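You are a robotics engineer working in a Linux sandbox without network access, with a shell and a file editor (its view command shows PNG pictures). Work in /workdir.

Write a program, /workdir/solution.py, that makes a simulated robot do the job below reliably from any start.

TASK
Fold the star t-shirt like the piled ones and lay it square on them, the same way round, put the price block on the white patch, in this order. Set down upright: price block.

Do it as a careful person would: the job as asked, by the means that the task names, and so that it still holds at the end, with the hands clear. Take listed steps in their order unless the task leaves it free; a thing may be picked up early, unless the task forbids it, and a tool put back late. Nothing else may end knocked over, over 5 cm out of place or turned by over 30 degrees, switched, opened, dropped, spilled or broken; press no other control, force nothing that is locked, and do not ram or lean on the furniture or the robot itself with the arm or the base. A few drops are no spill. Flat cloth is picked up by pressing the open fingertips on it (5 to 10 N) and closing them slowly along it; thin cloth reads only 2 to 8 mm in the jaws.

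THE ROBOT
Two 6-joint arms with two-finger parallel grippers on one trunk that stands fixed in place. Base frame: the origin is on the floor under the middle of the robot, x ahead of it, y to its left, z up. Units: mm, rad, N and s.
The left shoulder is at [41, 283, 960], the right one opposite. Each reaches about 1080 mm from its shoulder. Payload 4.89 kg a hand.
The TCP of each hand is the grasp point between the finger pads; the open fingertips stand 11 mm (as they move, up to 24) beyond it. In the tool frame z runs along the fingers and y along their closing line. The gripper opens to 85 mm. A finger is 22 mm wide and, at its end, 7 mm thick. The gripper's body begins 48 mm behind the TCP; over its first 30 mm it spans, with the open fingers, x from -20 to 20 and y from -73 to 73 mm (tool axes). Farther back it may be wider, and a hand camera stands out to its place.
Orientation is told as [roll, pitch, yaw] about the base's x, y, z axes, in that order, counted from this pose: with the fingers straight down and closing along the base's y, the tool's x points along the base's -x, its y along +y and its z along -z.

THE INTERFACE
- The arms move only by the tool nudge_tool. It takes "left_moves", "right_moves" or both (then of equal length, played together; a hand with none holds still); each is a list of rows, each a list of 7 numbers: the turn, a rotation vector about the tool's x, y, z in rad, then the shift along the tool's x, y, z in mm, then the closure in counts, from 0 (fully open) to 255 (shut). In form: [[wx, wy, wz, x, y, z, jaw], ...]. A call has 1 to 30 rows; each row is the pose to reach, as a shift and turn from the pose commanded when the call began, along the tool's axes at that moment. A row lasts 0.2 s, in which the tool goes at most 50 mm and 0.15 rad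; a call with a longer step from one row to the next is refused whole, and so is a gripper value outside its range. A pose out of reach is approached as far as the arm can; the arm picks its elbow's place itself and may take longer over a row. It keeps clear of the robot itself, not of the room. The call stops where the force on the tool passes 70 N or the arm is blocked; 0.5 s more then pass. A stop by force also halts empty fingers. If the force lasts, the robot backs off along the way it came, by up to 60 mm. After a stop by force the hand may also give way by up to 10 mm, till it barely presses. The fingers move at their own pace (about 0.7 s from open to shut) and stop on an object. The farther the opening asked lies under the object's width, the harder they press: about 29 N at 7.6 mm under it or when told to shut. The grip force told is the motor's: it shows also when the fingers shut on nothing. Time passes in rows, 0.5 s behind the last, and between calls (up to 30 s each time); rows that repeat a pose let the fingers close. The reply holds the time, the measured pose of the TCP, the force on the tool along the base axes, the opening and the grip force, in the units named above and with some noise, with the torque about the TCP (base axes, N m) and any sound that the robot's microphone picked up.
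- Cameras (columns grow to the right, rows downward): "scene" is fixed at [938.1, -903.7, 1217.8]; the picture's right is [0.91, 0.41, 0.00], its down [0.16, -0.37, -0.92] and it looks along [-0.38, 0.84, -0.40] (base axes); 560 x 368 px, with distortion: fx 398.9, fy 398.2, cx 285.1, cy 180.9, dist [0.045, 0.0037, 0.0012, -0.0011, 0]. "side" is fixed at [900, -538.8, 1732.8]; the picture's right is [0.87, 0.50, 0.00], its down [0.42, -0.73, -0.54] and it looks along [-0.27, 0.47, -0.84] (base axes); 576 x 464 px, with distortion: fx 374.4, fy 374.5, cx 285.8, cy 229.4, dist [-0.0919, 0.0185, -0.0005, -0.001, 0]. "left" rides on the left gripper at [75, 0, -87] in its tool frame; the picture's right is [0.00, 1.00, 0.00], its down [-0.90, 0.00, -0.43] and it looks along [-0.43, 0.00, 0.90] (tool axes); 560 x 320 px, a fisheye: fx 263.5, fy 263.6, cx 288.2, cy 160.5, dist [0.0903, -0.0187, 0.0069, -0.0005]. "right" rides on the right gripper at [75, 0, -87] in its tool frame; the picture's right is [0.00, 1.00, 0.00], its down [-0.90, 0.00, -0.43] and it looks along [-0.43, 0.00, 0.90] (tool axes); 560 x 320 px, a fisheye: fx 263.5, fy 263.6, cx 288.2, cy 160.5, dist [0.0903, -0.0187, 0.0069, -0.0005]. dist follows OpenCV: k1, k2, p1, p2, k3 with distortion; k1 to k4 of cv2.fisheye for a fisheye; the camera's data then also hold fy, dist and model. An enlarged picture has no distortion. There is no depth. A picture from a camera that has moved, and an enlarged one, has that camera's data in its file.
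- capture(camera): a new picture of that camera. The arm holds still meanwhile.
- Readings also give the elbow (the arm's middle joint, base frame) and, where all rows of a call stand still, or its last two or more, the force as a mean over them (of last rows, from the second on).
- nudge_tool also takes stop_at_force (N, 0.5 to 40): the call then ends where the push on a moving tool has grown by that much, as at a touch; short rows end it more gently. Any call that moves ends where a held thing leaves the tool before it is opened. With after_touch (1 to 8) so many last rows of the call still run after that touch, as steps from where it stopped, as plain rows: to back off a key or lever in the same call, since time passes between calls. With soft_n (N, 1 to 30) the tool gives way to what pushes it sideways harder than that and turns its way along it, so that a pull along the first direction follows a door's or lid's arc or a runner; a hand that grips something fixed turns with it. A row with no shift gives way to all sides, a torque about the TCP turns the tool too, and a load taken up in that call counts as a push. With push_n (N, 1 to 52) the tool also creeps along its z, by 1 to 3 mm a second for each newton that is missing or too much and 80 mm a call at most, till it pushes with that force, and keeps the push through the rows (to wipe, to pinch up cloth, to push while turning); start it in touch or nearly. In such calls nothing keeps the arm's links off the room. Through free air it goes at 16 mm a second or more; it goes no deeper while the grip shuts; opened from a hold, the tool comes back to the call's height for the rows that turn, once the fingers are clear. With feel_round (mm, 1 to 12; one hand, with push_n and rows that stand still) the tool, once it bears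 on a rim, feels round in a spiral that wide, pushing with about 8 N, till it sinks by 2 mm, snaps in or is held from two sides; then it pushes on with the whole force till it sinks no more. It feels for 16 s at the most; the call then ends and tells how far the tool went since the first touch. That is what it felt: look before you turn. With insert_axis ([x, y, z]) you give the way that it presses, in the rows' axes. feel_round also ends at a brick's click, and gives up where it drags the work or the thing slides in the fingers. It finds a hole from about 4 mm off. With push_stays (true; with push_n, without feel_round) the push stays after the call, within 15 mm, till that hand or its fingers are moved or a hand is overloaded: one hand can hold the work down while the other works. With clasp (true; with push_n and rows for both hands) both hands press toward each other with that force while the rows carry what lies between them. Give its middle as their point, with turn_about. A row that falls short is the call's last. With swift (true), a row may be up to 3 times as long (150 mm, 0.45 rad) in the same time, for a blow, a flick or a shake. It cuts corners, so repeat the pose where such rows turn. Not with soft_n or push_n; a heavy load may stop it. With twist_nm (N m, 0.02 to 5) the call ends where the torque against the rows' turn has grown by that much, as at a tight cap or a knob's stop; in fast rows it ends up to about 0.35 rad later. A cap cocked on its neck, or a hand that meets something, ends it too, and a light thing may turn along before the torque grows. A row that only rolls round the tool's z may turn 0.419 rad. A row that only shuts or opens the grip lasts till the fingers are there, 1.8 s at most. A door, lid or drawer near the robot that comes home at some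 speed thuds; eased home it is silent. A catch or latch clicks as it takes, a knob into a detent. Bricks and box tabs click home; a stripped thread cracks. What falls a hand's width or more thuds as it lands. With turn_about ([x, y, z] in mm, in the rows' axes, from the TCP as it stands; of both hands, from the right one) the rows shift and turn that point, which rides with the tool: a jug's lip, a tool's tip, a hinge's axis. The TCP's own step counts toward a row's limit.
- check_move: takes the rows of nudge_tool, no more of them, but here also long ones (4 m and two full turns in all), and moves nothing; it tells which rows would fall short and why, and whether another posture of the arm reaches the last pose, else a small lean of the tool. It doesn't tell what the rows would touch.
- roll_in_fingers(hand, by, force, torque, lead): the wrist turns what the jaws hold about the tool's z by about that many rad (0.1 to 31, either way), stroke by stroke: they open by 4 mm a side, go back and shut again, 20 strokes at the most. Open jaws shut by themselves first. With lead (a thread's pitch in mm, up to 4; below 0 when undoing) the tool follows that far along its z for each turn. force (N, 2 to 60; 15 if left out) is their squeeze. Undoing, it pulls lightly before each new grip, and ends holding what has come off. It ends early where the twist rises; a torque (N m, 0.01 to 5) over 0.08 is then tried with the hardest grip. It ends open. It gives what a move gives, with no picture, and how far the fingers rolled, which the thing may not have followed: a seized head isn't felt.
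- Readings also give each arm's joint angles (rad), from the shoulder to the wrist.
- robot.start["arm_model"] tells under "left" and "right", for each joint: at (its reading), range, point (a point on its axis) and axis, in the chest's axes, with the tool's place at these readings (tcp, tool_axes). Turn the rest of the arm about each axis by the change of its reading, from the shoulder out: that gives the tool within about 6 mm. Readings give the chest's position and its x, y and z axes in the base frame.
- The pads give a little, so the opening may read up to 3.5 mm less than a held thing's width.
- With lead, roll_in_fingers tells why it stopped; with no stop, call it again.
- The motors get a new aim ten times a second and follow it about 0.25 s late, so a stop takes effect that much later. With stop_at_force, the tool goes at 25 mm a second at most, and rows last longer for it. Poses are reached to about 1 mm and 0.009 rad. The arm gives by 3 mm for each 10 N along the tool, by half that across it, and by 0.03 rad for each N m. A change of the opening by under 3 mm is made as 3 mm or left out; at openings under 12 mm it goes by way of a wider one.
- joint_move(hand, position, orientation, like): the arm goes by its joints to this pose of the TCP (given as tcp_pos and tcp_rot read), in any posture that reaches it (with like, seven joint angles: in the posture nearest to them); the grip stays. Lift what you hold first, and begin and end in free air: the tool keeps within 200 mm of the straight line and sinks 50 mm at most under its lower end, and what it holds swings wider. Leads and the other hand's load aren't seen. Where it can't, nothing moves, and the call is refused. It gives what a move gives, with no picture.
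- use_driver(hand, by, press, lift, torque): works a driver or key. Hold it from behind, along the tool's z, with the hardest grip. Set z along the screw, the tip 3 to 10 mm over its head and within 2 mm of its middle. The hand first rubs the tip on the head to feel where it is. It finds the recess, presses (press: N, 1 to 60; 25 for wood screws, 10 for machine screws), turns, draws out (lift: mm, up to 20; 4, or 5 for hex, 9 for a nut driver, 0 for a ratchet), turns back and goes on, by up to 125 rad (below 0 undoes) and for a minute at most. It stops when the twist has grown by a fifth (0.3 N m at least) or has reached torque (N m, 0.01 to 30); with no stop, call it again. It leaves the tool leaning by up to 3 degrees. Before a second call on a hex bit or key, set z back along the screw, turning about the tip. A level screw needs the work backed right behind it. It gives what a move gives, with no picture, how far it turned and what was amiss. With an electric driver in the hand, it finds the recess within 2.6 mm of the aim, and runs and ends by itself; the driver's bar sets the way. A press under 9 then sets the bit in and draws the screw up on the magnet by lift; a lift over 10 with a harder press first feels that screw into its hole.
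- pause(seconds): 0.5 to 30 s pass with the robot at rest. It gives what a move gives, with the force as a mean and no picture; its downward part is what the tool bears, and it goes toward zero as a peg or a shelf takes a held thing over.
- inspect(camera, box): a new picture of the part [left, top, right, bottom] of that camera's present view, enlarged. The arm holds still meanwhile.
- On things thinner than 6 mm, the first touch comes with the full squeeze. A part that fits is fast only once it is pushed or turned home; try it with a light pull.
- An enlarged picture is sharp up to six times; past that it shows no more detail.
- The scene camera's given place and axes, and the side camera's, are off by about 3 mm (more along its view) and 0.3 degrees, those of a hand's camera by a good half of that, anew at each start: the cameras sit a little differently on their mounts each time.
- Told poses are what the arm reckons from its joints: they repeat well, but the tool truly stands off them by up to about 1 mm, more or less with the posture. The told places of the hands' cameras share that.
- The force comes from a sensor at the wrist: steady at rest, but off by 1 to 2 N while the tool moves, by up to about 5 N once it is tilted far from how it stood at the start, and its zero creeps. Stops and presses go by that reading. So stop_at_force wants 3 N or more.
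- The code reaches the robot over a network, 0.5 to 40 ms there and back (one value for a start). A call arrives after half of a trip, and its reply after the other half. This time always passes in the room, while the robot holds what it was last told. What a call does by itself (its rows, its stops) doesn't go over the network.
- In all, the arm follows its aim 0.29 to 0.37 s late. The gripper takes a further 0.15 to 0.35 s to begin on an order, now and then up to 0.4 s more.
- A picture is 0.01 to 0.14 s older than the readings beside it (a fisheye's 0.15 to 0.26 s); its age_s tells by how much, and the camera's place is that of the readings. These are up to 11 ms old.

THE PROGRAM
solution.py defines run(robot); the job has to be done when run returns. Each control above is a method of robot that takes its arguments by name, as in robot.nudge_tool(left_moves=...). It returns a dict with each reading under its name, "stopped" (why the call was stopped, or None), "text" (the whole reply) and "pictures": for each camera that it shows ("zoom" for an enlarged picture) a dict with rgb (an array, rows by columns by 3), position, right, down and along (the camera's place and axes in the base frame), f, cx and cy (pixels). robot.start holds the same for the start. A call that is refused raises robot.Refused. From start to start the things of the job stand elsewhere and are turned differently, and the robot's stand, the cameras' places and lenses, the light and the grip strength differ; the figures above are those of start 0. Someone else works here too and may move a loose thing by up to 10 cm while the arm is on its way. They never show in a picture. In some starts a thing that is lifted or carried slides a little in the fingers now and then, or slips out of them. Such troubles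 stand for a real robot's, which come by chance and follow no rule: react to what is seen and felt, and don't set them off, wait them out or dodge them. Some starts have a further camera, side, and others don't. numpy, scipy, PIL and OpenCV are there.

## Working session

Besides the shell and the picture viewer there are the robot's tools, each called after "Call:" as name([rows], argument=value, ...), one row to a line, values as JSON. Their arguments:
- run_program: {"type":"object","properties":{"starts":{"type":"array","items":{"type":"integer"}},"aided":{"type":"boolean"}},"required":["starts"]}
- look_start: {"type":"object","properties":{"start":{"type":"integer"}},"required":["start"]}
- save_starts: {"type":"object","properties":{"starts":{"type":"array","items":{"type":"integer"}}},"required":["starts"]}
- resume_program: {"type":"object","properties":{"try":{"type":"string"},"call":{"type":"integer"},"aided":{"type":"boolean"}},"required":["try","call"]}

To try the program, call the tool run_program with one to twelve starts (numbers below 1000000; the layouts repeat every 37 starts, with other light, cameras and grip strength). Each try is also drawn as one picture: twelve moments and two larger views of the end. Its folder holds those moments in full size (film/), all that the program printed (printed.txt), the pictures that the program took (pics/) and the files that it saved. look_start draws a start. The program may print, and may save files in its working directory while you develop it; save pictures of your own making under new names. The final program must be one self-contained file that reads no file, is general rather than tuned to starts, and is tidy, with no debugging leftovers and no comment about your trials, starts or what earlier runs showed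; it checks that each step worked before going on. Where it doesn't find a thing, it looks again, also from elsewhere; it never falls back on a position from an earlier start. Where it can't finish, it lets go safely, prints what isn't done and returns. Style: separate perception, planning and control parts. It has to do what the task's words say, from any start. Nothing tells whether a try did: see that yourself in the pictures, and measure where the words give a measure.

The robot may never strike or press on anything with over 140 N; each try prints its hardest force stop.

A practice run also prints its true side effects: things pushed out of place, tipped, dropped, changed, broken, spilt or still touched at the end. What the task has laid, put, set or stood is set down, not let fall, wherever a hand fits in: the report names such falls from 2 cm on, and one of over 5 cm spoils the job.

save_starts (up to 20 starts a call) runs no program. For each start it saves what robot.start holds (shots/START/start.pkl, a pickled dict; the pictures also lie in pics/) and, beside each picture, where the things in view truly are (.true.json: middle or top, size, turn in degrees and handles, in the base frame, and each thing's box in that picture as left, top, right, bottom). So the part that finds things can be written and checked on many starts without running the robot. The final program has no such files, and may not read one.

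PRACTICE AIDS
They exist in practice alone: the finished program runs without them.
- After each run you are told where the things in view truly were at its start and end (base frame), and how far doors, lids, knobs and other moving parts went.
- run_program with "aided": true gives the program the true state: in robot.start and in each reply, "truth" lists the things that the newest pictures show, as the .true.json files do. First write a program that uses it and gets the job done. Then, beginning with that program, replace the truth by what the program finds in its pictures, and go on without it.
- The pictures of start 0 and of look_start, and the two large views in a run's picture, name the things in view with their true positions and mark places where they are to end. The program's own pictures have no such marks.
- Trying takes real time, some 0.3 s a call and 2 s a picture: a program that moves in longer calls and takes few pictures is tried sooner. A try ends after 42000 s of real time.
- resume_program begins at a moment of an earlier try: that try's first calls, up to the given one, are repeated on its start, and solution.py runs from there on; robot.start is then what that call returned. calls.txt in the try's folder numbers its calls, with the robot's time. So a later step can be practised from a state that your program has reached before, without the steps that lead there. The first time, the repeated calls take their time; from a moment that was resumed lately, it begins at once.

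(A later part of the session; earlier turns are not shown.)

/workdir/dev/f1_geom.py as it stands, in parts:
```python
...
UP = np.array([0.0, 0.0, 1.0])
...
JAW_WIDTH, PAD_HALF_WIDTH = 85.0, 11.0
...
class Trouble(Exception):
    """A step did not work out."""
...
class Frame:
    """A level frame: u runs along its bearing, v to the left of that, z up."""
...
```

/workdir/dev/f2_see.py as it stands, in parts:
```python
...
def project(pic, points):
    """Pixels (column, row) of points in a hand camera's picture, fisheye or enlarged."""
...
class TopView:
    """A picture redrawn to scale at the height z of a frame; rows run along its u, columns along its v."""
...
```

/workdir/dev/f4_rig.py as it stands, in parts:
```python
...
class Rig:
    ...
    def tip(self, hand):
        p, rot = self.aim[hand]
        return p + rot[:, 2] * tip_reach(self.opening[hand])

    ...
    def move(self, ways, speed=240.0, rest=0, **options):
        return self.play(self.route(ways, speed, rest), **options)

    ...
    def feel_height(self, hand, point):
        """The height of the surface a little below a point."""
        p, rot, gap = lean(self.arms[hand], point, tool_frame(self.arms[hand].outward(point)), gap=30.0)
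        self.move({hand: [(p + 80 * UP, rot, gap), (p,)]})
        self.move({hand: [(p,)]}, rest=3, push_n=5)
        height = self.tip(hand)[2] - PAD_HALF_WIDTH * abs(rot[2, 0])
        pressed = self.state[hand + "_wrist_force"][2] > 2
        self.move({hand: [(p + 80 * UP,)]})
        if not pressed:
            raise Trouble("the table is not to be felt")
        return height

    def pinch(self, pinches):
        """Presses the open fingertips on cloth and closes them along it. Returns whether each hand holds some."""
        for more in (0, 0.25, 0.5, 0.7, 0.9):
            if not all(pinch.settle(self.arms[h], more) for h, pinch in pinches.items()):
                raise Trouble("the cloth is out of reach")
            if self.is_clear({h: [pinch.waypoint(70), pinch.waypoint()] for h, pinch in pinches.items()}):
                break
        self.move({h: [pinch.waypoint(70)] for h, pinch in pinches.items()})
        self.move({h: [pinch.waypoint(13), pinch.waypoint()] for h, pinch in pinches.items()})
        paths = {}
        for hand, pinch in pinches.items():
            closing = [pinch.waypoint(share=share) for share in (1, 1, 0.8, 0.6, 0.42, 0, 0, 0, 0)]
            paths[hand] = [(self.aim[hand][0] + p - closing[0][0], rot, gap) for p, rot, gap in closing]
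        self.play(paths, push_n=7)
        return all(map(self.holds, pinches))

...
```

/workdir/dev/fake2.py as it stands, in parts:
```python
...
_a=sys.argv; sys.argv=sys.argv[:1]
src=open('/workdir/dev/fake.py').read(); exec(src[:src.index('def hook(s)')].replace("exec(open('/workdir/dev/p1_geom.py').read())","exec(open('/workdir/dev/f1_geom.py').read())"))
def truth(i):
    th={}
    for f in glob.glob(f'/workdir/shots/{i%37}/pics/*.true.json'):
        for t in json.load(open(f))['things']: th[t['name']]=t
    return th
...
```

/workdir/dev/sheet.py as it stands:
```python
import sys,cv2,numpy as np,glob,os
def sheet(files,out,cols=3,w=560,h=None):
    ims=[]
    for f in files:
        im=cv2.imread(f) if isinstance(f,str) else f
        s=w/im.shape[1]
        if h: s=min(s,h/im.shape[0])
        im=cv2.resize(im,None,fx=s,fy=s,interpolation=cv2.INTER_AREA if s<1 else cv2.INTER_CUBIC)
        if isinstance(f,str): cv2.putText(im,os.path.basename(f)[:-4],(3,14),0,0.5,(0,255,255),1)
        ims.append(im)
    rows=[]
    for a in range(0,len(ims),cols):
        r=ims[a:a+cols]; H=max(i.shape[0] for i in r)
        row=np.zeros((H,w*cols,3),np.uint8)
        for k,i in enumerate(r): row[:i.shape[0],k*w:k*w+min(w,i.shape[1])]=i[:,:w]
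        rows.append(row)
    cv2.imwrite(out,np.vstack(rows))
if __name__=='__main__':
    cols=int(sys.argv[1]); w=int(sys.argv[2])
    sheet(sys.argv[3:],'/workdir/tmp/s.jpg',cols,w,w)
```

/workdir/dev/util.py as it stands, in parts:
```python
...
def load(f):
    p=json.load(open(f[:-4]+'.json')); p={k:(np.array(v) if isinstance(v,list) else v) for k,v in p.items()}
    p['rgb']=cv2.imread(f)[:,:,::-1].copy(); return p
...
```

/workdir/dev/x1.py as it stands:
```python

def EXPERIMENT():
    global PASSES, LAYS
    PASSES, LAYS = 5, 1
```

Call:
run_program(starts=[3330,3332,3333,3334,3335,3336,3337,3339,3340,3341,3344,3351], aided=true)

```text
start 3330: the program ran to its end; ended at 9 s after 6 calls; force stops 0; side effects: none; picture: runs/018_start3330/film.png
truly, at the start (base frame, mm): blue star t-shirt middle [835.0, 458.0, 778.0], its own corners (two of the hem, then the upper outer ends) [[775.0, 491.0, 746.0], [824.0, 464.0, 745.0], [816.0, 362.0, 745.0], [822.0, 558.0, 749.0]], the middle of its top edge [912.0, 412.0, 745.0], 21% lying open; price block middle [723.0, -442.0, 755.0], turned 123.0 degrees; white patch top [652.0, -204.0, 748.0], turned -90.0 degrees; black stall board middle [790.0, -204.0, 744.0], turned -90.0 degrees; folded blue t-shirt middle [825.0, -209.0, 779.0], turned -89.0 degrees; folded blue t-shirt middle [835.0, -205.0, 758.0], turned -91.0 degrees; white tub middle [828.0, 458.0, 780.0], turned -118.0 degrees
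truly, at the end (base frame, mm): blue star t-shirt middle [835.0, 458.0, 778.0], its own corners (two of the hem, then the upper outer ends) [[775.0, 491.0, 746.0], [824.0, 464.0, 745.0], [816.0, 362.0, 745.0], [822.0, 558.0, 749.0]], the middle of its top edge [912.0, 412.0, 745.0], 21% lying open; price block middle [723.0, -442.0, 755.0], turned 123.0 degrees; white patch top [652.0, -204.0, 748.0], turned -90.0 degrees; black stall board middle [790.0, -204.0, 744.0], turned -90.0 degrees; folded blue t-shirt middle [825.0, -209.0, 779.0], turned -89.0 degrees; folded blue t-shirt middle [835.0, -205.0, 758.0], turned -91.0 degrees
Not done: the whole job, as the table is not to be felt.

start 3332: the program ran to its end; ended at 9 s after 6 calls; force stops 0; side effects: none; picture: runs/018_start3332/film.png
truly, at the start (base frame, mm): blue star t-shirt middle [855.0, 419.0, 778.0], its own corners (two of the hem, then the upper outer ends) [[791.0, 395.0, 746.0], [843.0, 414.0, 745.0], [914.0, 341.0, 745.0], [771.0, 475.0, 749.0]], the middle of its top edge [940.0, 446.0, 745.0], 21% lying open; price block middle [712.0, -428.0, 755.0], turned 123.0 degrees; white patch top [654.0, -197.0, 748.0], turned -92.0 degrees; folded blue t-shirt middle [826.0, -209.0, 779.0], turned -91.0 degrees; black stall board middle [792.0, -203.0, 744.0], turned -92.0 degrees; folded blue t-shirt middle [836.0, -207.0, 758.0], turned -94.0 degrees
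truly, at the end (base frame, mm): blue star t-shirt middle [855.0, 419.0, 778.0], its own corners (two of the hem, then the upper outer ends) [[791.0, 395.0, 746.0], [843.0, 414.0, 745.0], [914.0, 341.0, 745.0], [771.0, 475.0, 749.0]], the middle of its top edge [940.0, 446.0, 745.0], 21% lying open; price block middle [712.0, -428.0, 755.0], turned 123.0 degrees; white patch top [654.0, -197.0, 748.0], turned -92.0 degrees; black stall board middle [792.0, -203.0, 744.0], turned -92.0 degrees; folded blue t-shirt middle [826.0, -209.0, 779.0], turned -91.0 degrees; folded blue t-shirt middle [836.0, -207.0, 758.0], turned -94.0 degrees; white tub middle [850.0, 414.0, 780.0], turned -70.0 degrees
Not done: the whole job, as the table is not to be felt.

start 3333: the program ran to its end; ended at 8 s after 6 calls; force stops 0; side effects: none; picture: runs/018_start3333/film.png
truly, at the start (base frame, mm): blue star t-shirt middle [885.0, 386.0, 778.0], its own corners (two of the hem, then the upper outer ends) [[817.0, 378.0, 746.0], [873.0, 384.0, 745.0], [924.0, 297.0, 745.0], [817.0, 461.0, 749.0]], the middle of its top edge [974.0, 392.0, 745.0], 20% lying open; price block middle [701.0, -462.0, 755.0], turned 96.0 degrees; white patch top [656.0, -275.0, 748.0], turned -88.0 degrees
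truly, at the end (base frame, mm): blue star t-shirt middle [885.0, 386.0, 778.0], its own corners (two of the hem, then the upper outer ends) [[817.0, 378.0, 746.0], [873.0, 384.0, 745.0], [924.0, 297.0, 745.0], [817.0, 461.0, 749.0]], the middle of its top edge [974.0, 392.0, 745.0], 20% lying open; price block middle [701.0, -462.0, 755.0], turned 96.0 degrees; white patch top [656.0, -275.0, 748.0], turned -88.0 degrees; black stall board middle [793.0, -270.0, 744.0], turned -88.0 degrees; folded blue t-shirt middle [828.0, -273.0, 779.0], turned -86.0 degrees; folded blue t-shirt middle [840.0, -267.0, 758.0], turned -89.0 degrees
Not done: the whole job, as the table is not to be felt.

start 3334: the program ran to its end; ended at 9 s after 6 calls; force stops 0; side effects: none; picture: runs/018_start3334/film.png
truly, at the start (base frame, mm): blue star t-shirt middle [850.0, 315.0, 778.0], its own corners (two of the hem, then the upper outer ends) [[789.0, 283.0, 746.0], [839.0, 309.0, 745.0], [919.0, 246.0, 745.0], [759.0, 360.0, 749.0]], the middle of its top edge [930.0, 353.0, 745.0], 20% lying open; price block middle [784.0, -497.0, 755.0], turned 84.0 degrees; white patch top [699.0, -272.0, 748.0], turned -89.0 degrees; folded blue t-shirt middle [871.0, -272.0, 779.0], turned -87.0 degrees; black stall board middle [836.0, -268.0, 744.0], turned -89.0 degrees; folded blue t-shirt middle [882.0, -267.0, 758.0], turned -90.0 degrees; white tub middle [846.0, 309.0, 780.0], turned -62.0 degrees
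truly, at the end (base frame, mm): blue star t-shirt middle [850.0, 315.0, 778.0], its own corners (two of the hem, then the upper outer ends) [[789.0, 283.0, 746.0], [839.0, 309.0, 745.0], [919.0, 246.0, 745.0], [759.0, 360.0, 749.0]], the middle of its top edge [930.0, 353.0, 745.0], 20% lying open; price block middle [784.0, -497.0, 755.0], turned 84.0 degrees; white patch top [699.0, -272.0, 748.0], turned -89.0 degrees; black stall board middle [836.0, -268.0, 744.0], turned -89.0 degrees; folded blue t-shirt middle [871.0, -272.0, 779.0], turned -87.0 degrees; folded blue t-shirt middle [882.0, -267.0, 758.0], turned -90.0 degrees; white tub middle [846.0, 309.0, 780.0], turned -62.0 degrees
Not done: the whole job, as the table is not to be felt.

start 3335: the program ran to its end; ended at 8 s after 6 calls; force stops 0; side effects: none; picture: runs/018_start3335/film.png
truly, at the start (base frame, mm): blue star t-shirt middle [823.0, 370.0, 778.0], its own corners (two of the hem, then the upper outer ends) [[756.0, 386.0, 746.0], [811.0, 372.0, 745.0], [828.0, 272.0, 745.0], [785.0, 463.0, 749.0]], the middle of its top edge [908.0, 344.0, 745.0], 21% lying open; price block middle [764.0, -429.0, 755.0], turned 62.0 degrees; white patch top [705.0, -199.0, 748.0], turned -92.0 degrees; white tub middle [816.0, 368.0, 780.0], turned -104.0 degrees
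truly, at the end (base frame, mm): blue star t-shirt middle [823.0, 370.0, 778.0], its own corners (two of the hem, then the upper outer ends) [[756.0, 386.0, 746.0], [811.0, 372.0, 745.0], [828.0, 272.0, 745.0], [785.0, 463.0, 749.0]], the middle of its top edge [908.0, 344.0, 745.0], 21% lying open; price block middle [764.0, -429.0, 755.0], turned 62.0 degrees; white patch top [705.0, -199.0, 748.0], turned -92.0 degrees; black stall board middle [842.0, -204.0, 744.0], turned -92.0 degrees; folded blue t-shirt middle [877.0, -210.0, 779.0], turned -91.0 degrees; folded blue t-shirt middle [887.0, -207.0, 758.0], turned -93.0 degrees; white tub middle [816.0, 368.0, 780.0], turned -104.0 degrees
Not done: the whole job, as the table is not to be felt.

start 3336: the program ran to its end; ended at 9 s after 6 calls; force stops 0; side effects: none; picture: runs/018_start3336/film.png
truly, at the start (base frame, mm): blue star t-shirt middle [768.0, 381.0, 778.0], its own corners (two of the hem, then the upper outer ends) [[699.0, 382.0, 746.0], [755.0, 381.0, 745.0], [795.0, 287.0, 745.0], [710.0, 464.0, 749.0]], the middle of its top edge [857.0, 375.0, 745.0], 21% lying open; price block middle [656.0, -409.0, 755.0], turned 91.0 degrees; white patch top [600.0, -208.0, 748.0], turned -92.0 degrees; white tub middle [762.0, 378.0, 780.0], turned -91.0 degrees; folded blue t-shirt middle [772.0, -219.0, 779.0], turned -91.0 degrees; black stall board middle [737.0, -213.0, 744.0], turned -92.0 degrees; folded blue t-shirt middle [782.0, -217.0, 758.0], turned -94.0 degrees
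truly, at the end (base frame, mm): blue star t-shirt middle [768.0, 381.0, 778.0], its own corners (two of the hem, then the upper outer ends) [[699.0, 382.0, 746.0], [755.0, 381.0, 745.0], [795.0, 287.0, 745.0], [710.0, 464.0, 749.0]], the middle of its top edge [857.0, 375.0, 745.0], 21% lying open; price block middle [656.0, -409.0, 755.0], turned 91.0 degrees; white patch top [600.0, -208.0, 748.0], turned -92.0 degrees; black stall board middle [737.0, -213.0, 744.0], turned -92.0 degrees; folded blue t-shirt middle [772.0, -219.0, 779.0], turned -91.0 degrees; folded blue t-shirt middle [782.0, -217.0, 758.0], turned -94.0 degrees; white tub middle [762.0, 378.0, 780.0], turned -91.0 degrees
Not done: the whole job, as the table is not to be felt.

start 3337: the program ran to its end; ended at 9 s after 6 calls; force stops 0; side effects: none; picture: runs/018_start3337/film.png
truly, at the start (base frame, mm): blue star t-shirt middle [743.0, 419.0, 778.0], its own corners (two of the hem, then the upper outer ends) [[674.0, 416.0, 746.0], [730.0, 418.0, 745.0], [774.0, 326.0, 745.0], [682.0, 499.0, 749.0]], the middle of its top edge [832.0, 417.0, 745.0], 21% lying open; price block middle [723.0, -347.0, 755.0], turned 93.0 degrees; white patch top [654.0, -140.0, 748.0], turned -89.0 degrees; white tub middle [737.0, 415.0, 780.0], turned -88.0 degrees; black stall board middle [791.0, -137.0, 744.0], turned -89.0 degrees; folded blue t-shirt middle [826.0, -141.0, 779.0], turned -88.0 degrees; folded blue t-shirt middle [837.0, -136.0, 758.0], turned -90.0 degrees
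truly, at the end (base frame, mm): blue star t-shirt middle [743.0, 419.0, 778.0], its own corners (two of the hem, then the upper outer ends) [[674.0, 416.0, 746.0], [730.0, 418.0, 745.0], [774.0, 326.0, 745.0], [682.0, 499.0, 749.0]], the middle of its top edge [832.0, 417.0, 745.0], 21% lying open; price block middle [723.0, -347.0, 755.0], turned 93.0 degrees; white patch top [654.0, -140.0, 748.0], turned -89.0 degrees; black stall board middle [791.0, -137.0, 744.0], turned -89.0 degrees; folded blue t-shirt middle [826.0, -141.0, 779.0], turned -88.0 degrees; folded blue t-shirt middle [837.0, -136.0, 758.0], turned -90.0 degrees; white tub middle [737.0, 415.0, 780.0], turned -88.0 degrees
Not done: the whole job, as the table is not to be felt.

start 3339: the program ran to its end; ended at 9 s after 6 calls; force stops 0; side effects: none; picture: runs/018_start3339/film.png
truly, at the start (base frame, mm): blue star t-shirt middle [674.0, 296.0, 778.0], its own corners (two of the hem, then the upper outer ends) [[607.0, 311.0, 746.0], [662.0, 299.0, 745.0], [681.0, 199.0, 745.0], [634.0, 389.0, 749.0]], the middle of its top edge [760.0, 273.0, 745.0], 21% lying open; price block middle [586.0, -537.0, 755.0], turned 58.0 degrees; white patch top [558.0, -324.0, 748.0], turned -92.0 degrees; folded blue t-shirt middle [730.0, -335.0, 779.0], turned -91.0 degrees; white tub middle [667.0, 295.0, 780.0], turned -103.0 degrees; black stall board middle [695.0, -329.0, 744.0], turned -92.0 degrees; folded blue t-shirt middle [740.0, -332.0, 758.0], turned -93.0 degrees
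truly, at the end (base frame, mm): blue star t-shirt middle [674.0, 296.0, 778.0], its own corners (two of the hem, then the upper outer ends) [[607.0, 311.0, 746.0], [662.0, 299.0, 745.0], [681.0, 199.0, 745.0], [634.0, 389.0, 749.0]], the middle of its top edge [760.0, 273.0, 745.0], 21% lying open; price block middle [586.0, -537.0, 755.0], turned 58.0 degrees; white patch top [558.0, -324.0, 748.0], turned -92.0 degrees; black stall board middle [695.0, -329.0, 744.0], turned -92.0 degrees; folded blue t-shirt middle [730.0, -335.0, 779.0], turned -91.0 degrees; folded blue t-shirt middle [740.0, -332.0, 758.0], turned -93.0 degrees; white tub middle [667.0, 295.0, 780.0], turned -103.0 degrees
Not done: the whole job, as the table is not to be felt.

start 3340: the program ran to its end; ended at 8 s after 6 calls; force stops 0; side effects: none; picture: runs/018_start3340/film.png
truly, at the start (base frame, mm): blue star t-shirt middle [840.0, 475.0, 778.0], its own corners (two of the hem, then the upper outer ends) [[772.0, 480.0, 746.0], [827.0, 475.0, 745.0], [861.0, 379.0, 745.0], [788.0, 561.0, 749.0]], the middle of its top edge [928.0, 463.0, 745.0], 21% lying open; price block middle [631.0, -420.0, 755.0], turned 59.0 degrees; white patch top [609.0, -213.0, 748.0], turned -89.0 degrees; folded blue t-shirt middle [782.0, -214.0, 779.0], turned -88.0 degrees; white tub middle [834.0, 472.0, 780.0], turned -94.0 degrees; black stall board middle [747.0, -210.0, 744.0], turned -89.0 degrees; folded blue t-shirt middle [792.0, -209.0, 758.0], turned -90.0 degrees
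truly, at the end (base frame, mm): blue star t-shirt middle [840.0, 475.0, 778.0], its own corners (two of the hem, then the upper outer ends) [[772.0, 480.0, 746.0], [827.0, 475.0, 745.0], [861.0, 379.0, 745.0], [788.0, 561.0, 749.0]], the middle of its top edge [928.0, 463.0, 745.0], 21% lying open; price block middle [631.0, -420.0, 755.0], turned 59.0 degrees; white patch top [609.0, -213.0, 748.0], turned -89.0 degrees; black stall board middle [747.0, -210.0, 744.0], turned -89.0 degrees; folded blue t-shirt middle [782.0, -214.0, 779.0], turned -88.0 degrees; folded blue t-shirt middle [792.0, -209.0, 758.0], turned -90.0 degrees
Not done: the whole job, as the table is not to be felt.

start 3341: the program ran to its end; ended at 8 s after 6 calls; force stops 0; side effects: none; picture: runs/018_start3341/film.png
truly, at the start (base frame, mm): blue star t-shirt middle [785.0, 418.0, 778.0], its own corners (two of the hem, then the upper outer ends) [[716.0, 420.0, 746.0], [772.0, 418.0, 745.0], [809.0, 323.0, 745.0], [730.0, 502.0, 749.0]], the middle of its top edge [874.0, 409.0, 745.0], 21% lying open; price block middle [631.0, -388.0, 755.0], turned 78.0 degrees; white patch top [562.0, -170.0, 748.0], turned -90.0 degrees; folded blue t-shirt middle [734.0, -175.0, 779.0], turned -89.0 degrees; black stall board middle [699.0, -170.0, 744.0], turned -90.0 degrees; folded blue t-shirt middle [744.0, -171.0, 758.0], turned -91.0 degrees; white tub middle [779.0, 415.0, 780.0], turned -92.0 degrees
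truly, at the end (base frame, mm): blue star t-shirt middle [785.0, 418.0, 778.0], its own corners (two of the hem, then the upper outer ends) [[716.0, 420.0, 746.0], [772.0, 418.0, 745.0], [809.0, 323.0, 745.0], [730.0, 502.0, 749.0]], the middle of its top edge [874.0, 409.0, 745.0], 21% lying open; price block middle [631.0, -388.0, 755.0], turned 78.0 degrees; white patch top [562.0, -170.0, 748.0], turned -90.0 degrees; black stall board middle [699.0, -170.0, 744.0], turned -90.0 degrees; folded blue t-shirt middle [734.0, -175.0, 779.0], turned -89.0 degrees; folded blue t-shirt middle [744.0, -171.0, 758.0], turned -91.0 degrees; white tub middle [779.0, 415.0, 780.0], turned -92.0 degrees
Not done: the whole job, as the table is not to be felt.

start 3344: the program ran to its end; ended at 9 s after 6 calls; force stops 0; side effects: none; picture: runs/018_start3344/film.png
truly, at the start (base frame, mm): blue star t-shirt middle [911.0, 331.0, 778.0], its own corners (two of the hem, then the upper outer ends) [[844.0, 317.0, 746.0], [899.0, 328.0, 745.0], [958.0, 245.0, 745.0], [836.0, 399.0, 749.0]], the middle of its top edge [999.0, 345.0, 745.0], 21% lying open; price block middle [843.0, -475.0, 755.0], turned 114.0 degrees; white patch top [760.0, -289.0, 748.0], turned -87.0 degrees; white tub middle [905.0, 327.0, 780.0], turned -78.0 degrees
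truly, at the end (base frame, mm): blue star t-shirt middle [911.0, 331.0, 778.0], its own corners (two of the hem, then the upper outer ends) [[844.0, 317.0, 746.0], [899.0, 328.0, 745.0], [958.0, 245.0, 745.0], [836.0, 399.0, 749.0]], the middle of its top edge [999.0, 345.0, 745.0], 21% lying open; price block middle [843.0, -475.0, 755.0], turned 114.0 degrees; white patch top [760.0, -289.0, 748.0], turned -87.0 degrees; black stall board middle [897.0, -281.0, 744.0], turned -87.0 degrees; folded blue t-shirt middle [932.0, -284.0, 779.0], turned -85.0 degrees; folded blue t-shirt middle [944.0, -276.0, 758.0], turned -88.0 degrees; white tub middle [905.0, 327.0, 780.0], turned -78.0 degrees
Not done: the whole job, as the table is not to be felt.

start 3351: the program ran to its end; ended at 9 s after 6 calls; force stops 0; side effects: none; picture: runs/018_start3351/film.png
truly, at the start (base frame, mm): blue star t-shirt middle [879.0, 273.0, 778.0], its own corners (two of the hem, then the upper outer ends) [[816.0, 301.0, 746.0], [867.0, 278.0, 745.0], [867.0, 176.0, 745.0], [857.0, 372.0, 749.0]], the middle of its top edge [958.0, 234.0, 745.0], 21% lying open; price block middle [795.0, -500.0, 755.0], turned 81.0 degrees; white patch top [706.0, -330.0, 748.0], turned -89.0 degrees; folded blue t-shirt middle [878.0, -332.0, 779.0], turned -88.0 degrees; black stall board middle [843.0, -328.0, 744.0], turned -89.0 degrees
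truly, at the end (base frame, mm): blue star t-shirt middle [879.0, 273.0, 778.0], its own corners (two of the hem, then the upper outer ends) [[816.0, 301.0, 746.0], [867.0, 278.0, 745.0], [867.0, 176.0, 745.0], [857.0, 372.0, 749.0]], the middle of its top edge [958.0, 234.0, 745.0], 21% lying open; price block middle [795.0, -500.0, 755.0], turned 81.0 degrees; white patch top [706.0, -330.0, 748.0], turned -89.0 degrees; black stall board middle [843.0, -328.0, 744.0], turned -89.0 degrees; folded blue t-shirt middle [878.0, -332.0, 779.0], turned -88.0 degrees; folded blue t-shirt middle [888.0, -327.0, 758.0], turned -90.0 degrees; white tub middle [871.0, 273.0, 780.0], turned -114.0 degrees
Not done: the whole job, as the table is not to be felt.
```

```bash
cd /workdir/runs; for s in 3330 3333 3344 3351; do cat 018_start$s/log.txt; done; grep -h board 018*/log.txt; tail -3 018_start3330/calls.txt | cut -c1-900
```

```text
== survey
   t=2.5 r=2 n=9 l:[510, 400, 1310] F[-0.1, -0.4, -0.6] gap 85.2 r:[510, -200, 1310] F[0.3, 0.5, -0.2] gap 85.2  
board (([650, -206, 748], -1.9), 35)
   t=6.3 r=6 n=14 r:[717, 2, 782] F[-0.2, 0.3, -0.1] gap 29.9  
   t=7.8 r=7 n=4 r:[717, 2, 774] F[0.4, 0.0, 0.5] gap 29.9  
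   t=8.9 r=8 n=2 r:[717, 1, 862] F[0.1, -0.2, 0.1] gap 29.9  
!! Not done: the whole job, as the table is not to be felt.
== survey
   t=2.1 r=1 n=7 l:[510, 400, 1310] F[0.4, 0.4, -0.8] gap 85.1 r:[510, -200, 1310] F[0.7, -0.3, 0.8] gap 85.1  
board (([656, -280, 742], 0.5), 33)
   t=5.6 r=5 n=13 r:[713, -69, 776] F[0.2, 0.2, 1.2] gap 30.4  
   t=7.0 r=7 n=4 r:[714, -69, 770] F[0.8, -0.3, 0.4] gap 30.4  
   t=8.0 r=7 n=2 r:[714, -70, 856] F[0.5, -0.7, 0.8] gap 30.4  
!! Not done: the whole job, as the table is not to be felt.
== survey
   t=2.5 r=2 n=9 l:[510, 400, 1310] F[-0.8, 0.5, -0.1] gap 85.1 r:[510, -200, 1310] F[-0.2, -0.4, 0.2] gap 85.1  
board (([760, -292, 746], 1.6), 34)
   t=6.2 r=6 n=14 r:[814, -81, 779] F[-0.3, -0.2, 0.4] gap 29.6  
   t=7.6 r=8 n=4 r:[814, -81, 772] F[-0.4, 0.0, 0.7] gap 29.6  
   t=8.6 r=8 n=2 r:[814, -80, 860] F[0.4, 0.5, 0.0] gap 29.6  
!! Not done: the whole job, as the table is not to be felt.
== survey
   t=2.5 r=2 n=9 l:[510, 400, 1310] F[-0.3, -0.4, -0.7] gap 85.1 r:[510, -200, 1310] F[0.5, -0.9, -0.1] gap 85.1  
board (([703, -331, 752], -0.4), 36)
   t=6.0 r=6 n=13 r:[765, -121, 785] F[-0.4, -0.4, 0.6] gap 29.7  
   t=7.5 r=7 n=4 r:[765, -121, 780] F[-0.2, 0.2, 0.3] gap 29.7  
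   t=8.6 r=8 n=2 r:[765, -121, 865] F[0.4, 0.0, -0.1] gap 29.7  
!! Not done: the whole job, as the table is not to be felt.
board (([650, -206, 748], -1.9), 35)
board (([655, -197, 750], -4.7), 34)
board (([656, -280, 742], 0.5), 33)
board (([695, -271, 753], -0.3), 35)
board (([705, -199, 750], -3.7), 34)
board (([599, -208, 744], -3.7), 33)
board (([655, -143, 745], -0.8), 36)
board (([557, -329, 743], -3.2), 35)
board (([606, -209, 754], -1.0), 34)
board (([560, -171, 745], -1.7), 34)
board (([760, -292, 746], 1.6), 34)
board (([703, -331, 752], -0.4), 36)
4 6.3 s nudge_tool
5 7.8 s nudge_tool
6 8.9 s nudge_tool
```

```bash
cd /workdir/dev; python3 - <<'E'
s=open('f4_rig.py').read()
old=s[s.index("        self.move({hand: [(p,)]}, rest=3, push_n=5)"):s.index("    def pinch(self")]
new='''        touched = self.move({hand: [(p - 45 * UP,)]}, 15, stop_at_force=4)
        height = self.tip(hand)[2] - PAD_HALF_WIDTH * abs(rot[2, 0])
        self.move({hand: [(p + 80 * UP,)]})
        if not touched:
            raise Trouble("the table is not to be felt")
        return height

'''
open('f4_rig.py','w').write(s.replace(old,new))
E
./build.sh f1_geom.py f2_see.py f3_plan.py f4_rig.py f5_job.py z_dev.py x1.py
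```

```text
built
```

Call:
run_program(starts=[3330,3332,3339,3344], aided=true)

```text
start 3330: the program ran to its end; ended at 229 s after 131 calls; force stops 0; side effects: none; picture: runs/019_start3330/film.png
truly, at the start (base frame, mm): blue star t-shirt middle [835.0, 458.0, 778.0], its own corners (two of the hem, then the upper outer ends) [[775.0, 491.0, 746.0], [824.0, 464.0, 745.0], [816.0, 362.0, 745.0], [822.0, 558.0, 749.0]], the middle of its top edge [912.0, 412.0, 745.0], 21% lying open; price block middle [723.0, -442.0, 755.0], turned 123.0 degrees; white patch top [652.0, -204.0, 748.0], turned -90.0 degrees; black stall board middle [790.0, -204.0, 744.0], turned -90.0 degrees; folded blue t-shirt middle [825.0, -209.0, 779.0], turned -89.0 degrees; folded blue t-shirt middle [835.0, -205.0, 758.0], turned -91.0 degrees; white tub middle [828.0, 458.0, 780.0], turned -118.0 degrees
truly, at the end (base frame, mm): blue star t-shirt middle [827.0, -191.0, 799.0], its own corners (two of the hem, then the upper outer ends) [[930.0, -132.0, 780.0], [909.0, -274.0, 800.0], [860.0, -195.0, 793.0], [858.0, -160.0, 797.0]], the middle of its top edge [930.0, -201.0, 796.0], 33% lying open; price block middle [652.0, -207.0, 763.0], turned 90.0 degrees; white patch top [652.0, -204.0, 748.0], turned -90.0 degrees; folded blue t-shirt middle [825.0, -209.0, 779.0], turned -89.0 degrees; black stall board middle [790.0, -204.0, 744.0], turned -90.0 degrees; white tub middle [829.0, 455.0, 780.0], turned -118.0 degrees; folded blue t-shirt middle [835.0, -205.0, 758.0], turned -91.0 degrees
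Not done well: the shirt lies on the pile, but 33 mm off.
Not done: placing the price block, as the price block is not to be seen.

start 3332: the program ran to its end; ended at 224 s after 125 calls; force stops 0; side effects: none; picture: runs/019_start3332/film.png
truly, at the start (base frame, mm): blue star t-shirt middle [855.0, 419.0, 778.0], its own corners (two of the hem, then the upper outer ends) [[791.0, 395.0, 746.0], [843.0, 414.0, 745.0], [914.0, 341.0, 745.0], [771.0, 475.0, 749.0]], the middle of its top edge [940.0, 446.0, 745.0], 21% lying open; price block middle [712.0, -428.0, 755.0], turned 123.0 degrees; white patch top [654.0, -197.0, 748.0], turned -92.0 degrees; folded blue t-shirt middle [826.0, -209.0, 779.0], turned -91.0 degrees; black stall board middle [792.0, -203.0, 744.0], turned -92.0 degrees; folded blue t-shirt middle [836.0, -207.0, 758.0], turned -94.0 degrees
truly, at the end (base frame, mm): blue star t-shirt middle [827.0, -202.0, 797.0], its own corners (two of the hem, then the upper outer ends) [[928.0, -160.0, 791.0], [909.0, -274.0, 791.0], [860.0, -284.0, 805.0], [847.0, -145.0, 792.0]], the middle of its top edge [935.0, -210.0, 796.0], 35% lying open; price block middle [654.0, -200.0, 763.0], turned 88.0 degrees; white patch top [654.0, -197.0, 748.0], turned -92.0 degrees; folded blue t-shirt middle [826.0, -209.0, 779.0], turned -91.0 degrees; black stall board middle [792.0, -203.0, 744.0], turned -92.0 degrees; folded blue t-shirt middle [836.0, -207.0, 758.0], turned -94.0 degrees; white tub middle [848.0, 412.0, 780.0], turned -69.0 degrees
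Not done well: the shirt lies on the pile, but 32 mm off.

start 3339: the program ran to its end; ended at 423 s after 219 calls; force stops 0; side effects: none; picture: runs/019_start3339/film.png
truly, at the start (base frame, mm): blue star t-shirt middle [674.0, 296.0, 778.0], its own corners (two of the hem, then the upper outer ends) [[607.0, 311.0, 746.0], [662.0, 299.0, 745.0], [681.0, 199.0, 745.0], [634.0, 389.0, 749.0]], the middle of its top edge [760.0, 273.0, 745.0], 21% lying open; price block middle [586.0, -537.0, 755.0], turned 58.0 degrees; white patch top [558.0, -324.0, 748.0], turned -92.0 degrees; folded blue t-shirt middle [730.0, -335.0, 779.0], turned -91.0 degrees; white tub middle [667.0, 295.0, 780.0], turned -103.0 degrees; black stall board middle [695.0, -329.0, 744.0], turned -92.0 degrees; folded blue t-shirt middle [740.0, -332.0, 758.0], turned -93.0 degrees
truly, at the end (base frame, mm): blue star t-shirt middle [736.0, -332.0, 802.0], its own corners (two of the hem, then the upper outer ends) [[834.0, -323.0, 791.0], [809.0, -403.0, 791.0], [755.0, -425.0, 797.0], [764.0, -328.0, 791.0]], the middle of its top edge [840.0, -338.0, 807.0], 31% lying open; price block middle [559.0, -326.0, 763.0], turned 88.0 degrees; white patch top [558.0, -324.0, 748.0], turned -92.0 degrees; white tub middle [668.0, 293.0, 780.0], turned -102.0 degrees; black stall board middle [695.0, -329.0, 744.0], turned -92.0 degrees; folded blue t-shirt middle [729.0, -336.0, 779.0], turned -91.0 degrees; folded blue t-shirt middle [740.0, -332.0, 758.0], turned -93.0 degrees
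The shirt is taken up anew: the load slipped out of a hand.
The shirt is taken up anew: the hands did not hold opposite corners.
The shirt is taken up anew: the hands did not hold opposite corners.
The shirt is taken up anew: the hands did not hold opposite corners.

start 3344: the program ran to its end; ended at 252 s after 139 calls; force stops 0; side effects: none; picture: runs/019_start3344/film.png
truly, at the start (base frame, mm): blue star t-shirt middle [911.0, 331.0, 778.0], its own corners (two of the hem, then the upper outer ends) [[844.0, 317.0, 746.0], [899.0, 328.0, 745.0], [958.0, 245.0, 745.0], [836.0, 399.0, 749.0]], the middle of its top edge [999.0, 345.0, 745.0], 21% lying open; price block middle [843.0, -475.0, 755.0], turned 114.0 degrees; white patch top [760.0, -289.0, 748.0], turned -87.0 degrees; white tub middle [905.0, 327.0, 780.0], turned -78.0 degrees
truly, at the end (base frame, mm): blue star t-shirt middle [920.0, -255.0, 800.0], its own corners (two of the hem, then the upper outer ends) [[982.0, -253.0, 791.0], [1020.0, -314.0, 791.0], [947.0, -243.0, 805.0], [942.0, -275.0, 796.0]], the middle of its top edge [1035.0, -256.0, 794.0], 30% lying open; price block middle [758.0, -293.0, 763.0], turned 93.0 degrees; white patch top [760.0, -289.0, 748.0], turned -87.0 degrees; folded blue t-shirt middle [932.0, -284.0, 779.0], turned -85.0 degrees; black stall board middle [897.0, -281.0, 744.0], turned -87.0 degrees; white tub middle [907.0, 326.0, 780.0], turned -78.0 degrees; folded blue t-shirt middle [944.0, -276.0, 758.0], turned -88.0 degrees
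Not done well: the shirt lies on the pile, but 34 mm off.
The price block: the load slipped out of a hand.
```

```bash
cd /workdir/runs; for s in 3330 3332 3339 3344; do echo "--- $s"; grep -v '^   t=' 019_start$s/log.txt | cut -c1-220; done
```

```text
--- 3330
== survey
board (([650, -207, 747], -1.9), 35)
height 741.31
seek the table's edge ([600, 139, 741], 0.1)
seek the table's end ([838, 660, 741], -89.9)
seek the pile [([821, -210, 789], 1.8), [215.0, 178.0], ([938, -204, 789], 1.8)]
seek the tub ([825, 458, 741], -28.2)
== make_room
seek the tub ([825, 586, 741], -0.5)
== pick_up
== take_corners
TIP 3 [-9.0, -23.8, -5.7] 263 [185.3, 93.3, 96.3, 244.3]
TIP 1 [-18.0, 0.8, 17.3] 447 [298.3, 459.3, 443.3, 4.3]
== lay_askew
   truth [[158, 411], [283, 597], [100, 560], [341, 151], [144, 308]] 0.6 top 83.0
seek the shirt 
fit 0.93 ([738, 86, 741], -148.2)
fit 0.73 ([732, 97, 741], -152.0)
== lay_flat
pinch True {'right': 0.15}
== double_up
   truth [[247, 596], [-12, 598], [30, 275], [354, 291], [122, 193]] 0.82 top 24.0
seek the star [([722, -38, 741], -87.0), '']
flat hem -426.77 [array([-213.        ,  139.70727717]), array([-213.        ,  -95.46513744])]
pinch True {'left': 0.0, 'right': 0.0}
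tilts {'left': 0.0, 'right': 0.0}
== lay_on_pile
   truth [[342, 250], [57, 248], [7, 321], [366, 354], [179, 248]] 0.51 top 35.0
seek the pile [([821, -209, 789], 1.8), [215.0, 178.0], ([938, -203, 789], 1.8)]
   truth [[342, 250], [57, 248], [7, 321], [366, 354], [179, 248]] 0.51 top 35.0
seek the star [([779, 28, 741], -89.9), '']
half waist [-3.2, -217.6] top 4.12 end 2.63 b -194.19 209.0
pinch True {'left': 0.3, 'right': 0.0}
tilts {'left': 0.3, 'right': 0.25}
tilts {'left': 0.55, 'right': 0.3}
   truth [[330, 74], [308, -68], [260, 11], [258, 46], [330, 5]] 0.33 top 88.0
PILED 33.45 star [0.9, 0.7] -1.08 rim [-106.0, -98.0] [114.4, 122.5]
PILED truth [[-82, 117], [-96, -79], [108, -91], [113, 112]] None top 38.58 neck [109.4, 4.6] []
seek the pile 33.45
!! Not done well: the shirt lies on the pile, but 33 mm off.
== return_tub
seek the tub ([825, 586, 741], -0.5)
seek the tub ([827, 456, 741], -28.2)
== place_block
seek the white patch ([652, -205, 749], -0.4)
seek the price block ([723, -440, 741], 33.9)
!! Not done: placing the price block, as the price block is not to be seen.
== withdraw
--- 3332
== survey
board (([655, -197, 750], -4.7), 34)
height 741.83
seek the table's edge ([603, 153, 742], 0.8)
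seek the table's end ([835, 660, 742], -90.1)
seek the pile [([823, -208, 789], -0.7), [220.0, 184.0], ([940, -207, 789], -0.7)]
seek the tub ([849, 412, 742], 20.7)
== make_room
seek the tub ([847, 586, 742], 1.4)
== pick_up
== take_corners
TIP 3 [-7.0, -18.2, -5.2] 267 [186.8, 93.8, 102.8, 248.8]
TIP 1 [9.8, -5.6, 4.8] 457 [294.8, 458.8, 440.8, 4.8]
== lay_askew
   truth [[168, 414], [281, 595], [42, 512], [351, 140], [125, 261]] 0.67 top 90.0
seek the shirt 
fit 1.0 ([718, 58, 742], -140.3)
fit 0.78 ([717, 60, 742], -140.6)
== lay_flat
pinch True {'right': 0.0}
== double_up
   truth [[243, 609], [-11, 584], [84, 264], [387, 304], [160, 184]] 0.86 top 26.0
seek the star [([765, -31, 742], -83.0), '']
flat hem -429.37 [array([-213.        ,  140.83518762]), array([-213.        , -121.54112896])]
pinch True {'left': 0.0, 'right': 0.0}
tilts {'left': 0.0, 'right': 0.0}
== lay_on_pile
   truth [[332, 239], [34, 245], [71, 310], [353, 362], [179, 245]] 0.49 top 34.0
seek the pile [([823, -207, 789], -0.7), [219.0, 183.0], ([940, -207, 789], -0.7)]
   truth [[332, 239], [34, 245], [71, 310], [353, 362], [179, 245]] 0.49 top 34.0
seek the star [([782, 42, 742], -90.2), '']
half waist [-2.5, -215.1] top 13.2 end 8.21 b -168.34 196.39
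pinch True {'left': 0.3, 'right': 0.0}
tilts {'left': 0.3, 'right': 0.3}
tilts {'left': 0.5, 'right': 0.3}
   truth [[321, 33], [300, -81], [251, -90], [240, 49], [327, -17]] 0.35 top 89.0
PILED 32.41 star [-6.8, -8.8] 0.29 rim [-109.0, -108.5] [116.0, 123.9]
PILED truth [[-95, 114], [-102, -89], [124, -76], [122, 100]] None top 40.47 neck [112.0, -1.2] []
seek the pile 32.41
!! Not done well: the shirt lies on the pile, but 32 mm off.
== return_tub
seek the tub ([849, 586, 742], 1.4)
seek the tub ([847, 410, 742], 20.7)
== place_block
seek the white patch ([656, -197, 750], -2.3)
seek the price block ([714, -425, 742], 34.5)
seek the price block ([655, -201, 742], -3.3)
== withdraw
--- 3339
== survey
board (([558, -329, 743], -3.2), 35)
height 741.51
seek the table's edge ([515, 18, 742], -6.1)
seek the table's end ([813, 561, 742], -90.1)
seek the pile [([729, -335, 790], -0.0), [217.0, 179.0], ([845, -333, 790], -0.0)]
seek the tub ([665, 293, 742], -12.1)
== make_room
seek the tub ([755, 495, 742], -5.5)
== pick_up
== take_corners
TIP 3 [-15.8, -19.4, -7.5] 260 [190.5, 90.5, 82.5, 246.5]
TIP 2 [-16.2, 39.7, -13.5] 463 [304.5, 464.5, 448.5, 1.5]
== lay_askew
!! The shirt is taken up anew: the load slipped out of a hand.
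== take_corners
TIP 2 [-5.5, -15.3, -6.5] 460 [306.5, 462.5, 451.5, 1.5]
TIP 3 [-1.8, -0.2, -6.5] 416 [424.5, 248.5, -2.5, 407.5]
== lay_askew
   truth [[109, 233], [88, 535], [303, 595], [331, 156], [271, 391]] 0.59 top 72.0
seek the shirt 
fit 0.66 ([630, -71, 742], -155.5)
fit 0.61 ([641, 153, 742], 149.9)
!! The shirt is taken up anew: the hands did not hold opposite corners.
== take_corners
TIP 3 [3.2, 9.4, -7.5] 422 [423.5, 253.5, -3.5, 410.5]
TIP 2 [1.3, 6.9, -7.5] 420 [239.5, 406.5, 410.5, 1.5]
== lay_askew
   truth [[107, 206], [91, 527], [300, 596], [337, 147], [269, 374]] 0.59 top 84.0
seek the shirt 
fit 0.64 ([628, -76, 742], -156.3)
fit 0.66 ([641, 147, 742], 149.5)
!! The shirt is taken up anew: the hands did not hold opposite corners.
== take_corners
TIP 3 [4.3, 11.7, -5.5] 431 [431.5, 258.5, -0.5, 420.5]
TIP 1 [2.8, -8.9, 4.5] 424 [260.5, 422.5, 411.5, 0.5]
== lay_askew
   truth [[159, 428], [286, 609], [219, 542], [259, 367], [346, 375]] 0.27 top 102.0
seek the shirt 
fit 0.56 ([937, -29, 742], -90.2)
fit 0.55 ([881, 283, 742], 110.5)
!! The shirt is taken up anew: the hands did not hold opposite corners.
== take_corners
TIP 3 [4.7, 2.3, 8.5] 439 [234.5, -0.5, 262.5, 442.5]
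TIP 1 [8.2, -3.8, 2.5] 450 [287.5, 448.5, 417.5, 16.5]
== lay_askew
   truth [[171, 415], [285, 602], [43, 484], [322, 161], [138, 239]] 0.66 top 80.0
seek the shirt 
fit 0.99 ([633, -108, 742], -143.2)
fit 0.51 ([584, -7, 742], -163.2)
== lay_flat
pinch True {'right': 0.0}
== double_up
   truth [[195, 382], [36, 579], [90, 260], [391, 294], [156, 183]] 0.71 top 30.0
seek the star [([651, -180, 742], -91.0), '']
flat hem -402.29 [array([-213.       ,  135.1363473]), array([-213.        , -114.06077241])]
pinch True {'left': 0.0, 'right': 0.0}
tilts {'left': 0.0, 'right': 0.0}
== lay_on_pile
   truth [[341, 255], [42, 250], [58, 314], [347, 362], [192, 250]] 0.48 top 30.0
seek the pile [([729, -336, 790], -0.5), [218.0, 181.0], ([845, -335, 790], -0.5)]
   truth [[341, 255], [42, 250], [58, 314], [347, 362], [192, 250]] 0.48 top 30.0
seek the star [([687, -104, 742], -95.3), '']
half waist [-0.4, -215.5] top 9.36 end -2.95 b -178.9 181.47
pinch True {'left': 0.3, 'right': 0.0}
tilts {'left': 0.3, 'right': 0.0}
   check left hand would fall short: row 13, 14, 15, 16 (row 13: the arm would meet the other arm; short by 13.0 mm and 0.07 rad; another posture of the arm reaches the 
tilts {'left': 0.53, 'right': 0.3}
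   truth [[353, 35], [337, -47], [286, -74], [284, 23], [361, 21]] 0.31 top 85.0
PILED 20.15 star [0.6, -4.5] -3.08 rim [-104.5, -102.5] [116.2, 110.5]
PILED truth [[-98, -87], [101, -93], [129, 81], [-73, 113]] None top 35.03 neck [111.4, -1.1] []
seek the pile 20.15
== return_tub
seek the tub ([753, 493, 742], -5.5)
seek the tub ([665, 293, 742], -12.1)
== place_block
seek the white patch ([559, -324, 750], -1.8)
seek the price block ([588, -536, 742], -33.2)
seek the price block ([560, -332, 742], -1.7)
== withdraw
--- 3344
== survey
board (([760, -292, 746], 1.6), 34)
height 741.51
seek the table's edge ([699, 50, 742], 1.0)
seek the table's end ([928, 607, 742], -89.9)
seek the pile [([924, -285, 789], 5.3), [217.0, 180.0], ([1041, -272, 789], 5.3)]
seek the tub ([902, 324, 742], 12.5)
== make_room
seek the tub ([897, 528, 742], 1.6)
== pick_up
== take_corners
TIP 3 [-14.0, -6.9, -7.5] 269 [178.5, 84.5, 103.5, 258.5]
TIP 1 [20.0, -16.3, 1.5] 459 [298.5, 459.5, 443.5, 2.5]
== lay_askew
   truth [[181, 436], [289, 601], [31, 511], [348, 153], [115, 262]] 0.69 top 87.0
seek the shirt 
fit 1.0 ([805, -40, 742], -138.7)
fit 0.77 ([802, -36, 742], -138.0)
== lay_flat
pinch True {'right': 0.0}
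== double_up
   truth [[245, 610], [64, 566], [85, 262], [386, 313], [161, 183]] 0.84 top 22.0
seek the star [([862, -121, 742], -82.5), '']
flat hem -428.54 [array([-213.        ,  138.13895653]), array([-213.        , -121.01233079])]
pinch True {'left': 0.25, 'right': 0.0}
   check right hand would fall short: row 16, 17 (row 16: the arm would meet the other arm; short by 38.0 mm and 0.0 rad; no clear posture reaches the last pose from her
   check right hand would fall short: row 15, 16 (row 15: the arm would meet the other arm; short by 39.0 mm and 0.0 rad; no clear posture reaches the last pose from her
tilts {'left': 0.43, 'right': 0.2}
== lay_on_pile
   truth [[326, 300], [56, 330], [12, 379], [348, 390], [175, 290]] 0.49 top 33.0
seek the pile [([923, -285, 789], 5.3), [216.0, 180.0], ([1041, -272, 789], 5.3)]
   truth [[326, 300], [56, 330], [12, 379], [348, 390], [175, 290]] 0.49 top 33.0
seek the star [([871, -14, 742], -90.1), '']
half waist [-2.0, -219.4] top 0.43 end -13.94 b -190.2 211.59
pinch True {'left': 0.3, 'right': 0.0}
tilts {'left': 0.37, 'right': 0.45}
tilts {'left': 0.84, 'right': 0.41}
   truth [[278, 35], [315, -26], [243, 46], [238, 14], [331, 31]] 0.3 top 85.0
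PILED 33.96 star [7.2, 27.1] -6.72 rim [-112.0, -87.5] [110.3, 124.0]
PILED truth [[-79, 129], [-100, -54], [115, -70], [113, 98]] None top 36.36 neck [114.1, 18.5] []
seek the pile 33.96
!! Not done well: the shirt lies on the pile, but 34 mm off.
== return_tub
seek the tub ([895, 528, 742], 1.6)
seek the tub ([904, 324, 742], 12.5)
== place_block
seek the white patch ([757, -290, 750], 3.0)
seek the price block ([838, -475, 742], 23.5)
!! The price block: the load slipped out of a hand.
seek the price block ([768, -485, 742], 25.5)
seek the price block ([755, -298, 742], 1.6)
== withdraw
```

```bash
cd /workdir/dev; cat > lib.py <<'E'
import pickle,glob,os,sys,json
import numpy as np,cv2
sys.path.insert(0,'/workdir/dev')
for f in('f1_geom.py','f2_see.py','f3_plan.py'): exec(open('/workdir/dev/'+f).read())
from sheet import sheet
def unpack(x):
    if isinstance(x,dict):
        if set(x)=={'origin','angle'}: return Frame(x['origin'],x['angle'])
        return {k:(cv2.imdecode(np.frombuffer(v,np.uint8),1) if k=='rgb' else unpack(v)) for k,v in x.items()}
    if isinstance(x,list): return [unpack(v) for v in x]
    return x
def LD(f): return unpack(pickle.load(open(f,'rb')))
def G(run,tag): return sorted(glob.glob(f'/workdir/runs/{run}/d/*_{tag}.pkl'),key=lambda f:(f.split('/')[3][:3],int(f.split('start')[1].split('/')[0].split('_')[0]),f))
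def name(f): return f.split('/')[3].replace('_start','/')+' '+os.path.basename(f)[:-4]
def bgr(p,txt=None):
    im=np.ascontiguousarray((p['rgb'] if isinstance(p,dict) else p)[:,:,::-1])
    if txt: cv2.putText(im,txt,(3,13),0,0.42,(0,255,255),1)
    return im
def rectify(pic,T,ur,vr,z,res=1.5):
    U,V=np.meshgrid(np.arange(ur[1],ur[0],-res),np.arange(vr[1],vr[0],-res),indexing='ij')
    q=project(pic,T.origin+U[...,None]*T.u+V[...,None]*T.v+UP*z).astype(np.float32)
    return cv2.remap(pic['rgb'],q[...,0],q[...,1],cv2.INTER_LINEAR)
def show(ims,cols,w): sheet(ims,'/workdir/tmp/s.jpg',cols,w,w)
def view_of(d):
    m=np.array([-20,20]); return TopView(d['pic'],d['frame'],d['ur']+m,d['vr']+m,d['z'],d['step'])
def truth(i):
    th={}
    for f in glob.glob(f'/workdir/shots/{i%37}/pics/*.true.json'):
        for t in json.load(open(f))['things']: th[t['name']]=t
    return th
def tile(f,w,gamma=1.0):
    d=LD(f)
    if 'frame' in d:
        m=np.array([-20,20]); ur,vr=d['ur']+m,d['vr']+m
        im=rectify(d['pic'],d['frame'],ur,vr,d['z'],max(vr[1]-vr[0],(ur[1]-ur[0])/1.0)/w)
    else:
        im=(d['pic'] if 'pic' in d else d['pics'][-1])['rgb']; k=min(w/im.shape[1],0.88*w/im.shape[0]); im=cv2.resize(im,None,fx=k,fy=k,interpolation=cv2.INTER_AREA)
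    return bgr(im,name(f)[4:])
E
cat > grid.py <<'E'
# grid.py RUN STARTS TAGS W [COLS]; tag, tag:first or tag:all (default last)
import sys; sys.path.insert(0,'/workdir/dev')
from lib import *
run=sys.argv[1]; starts=sys.argv[2].split(','); tags=sys.argv[3].split(','); w=int(sys.argv[4]) if len(sys.argv)>4 else 300
ims=[]
if starts==['all']: starts=sorted((d.split('start')[1] for d in glob.glob(f'/workdir/runs/{run}_*')),key=lambda s:int(s.split('_')[0]))
for s in starts:
    for tag in tags:
        tag,*how=tag.split(':'); fs=G(f'{run}_start{s}',tag)
        if not fs:
            if how!=['all']: ims.append(np.zeros((w*2//3,w,3),np.uint8))
            continue
        fs=fs if how==['all'] else fs[:1] if how==['first'] else [fs[int(how[0])]] if how else fs[-1:]
        ims+=[tile(f,w) for f in fs]
show(ims,int(sys.argv[5]) if len(sys.argv)>5 else len(tags),w)
E
python3 grid.py 019 all double_up,lay_on_pile:-2,piled,end 330
```

```text
(no output)
```

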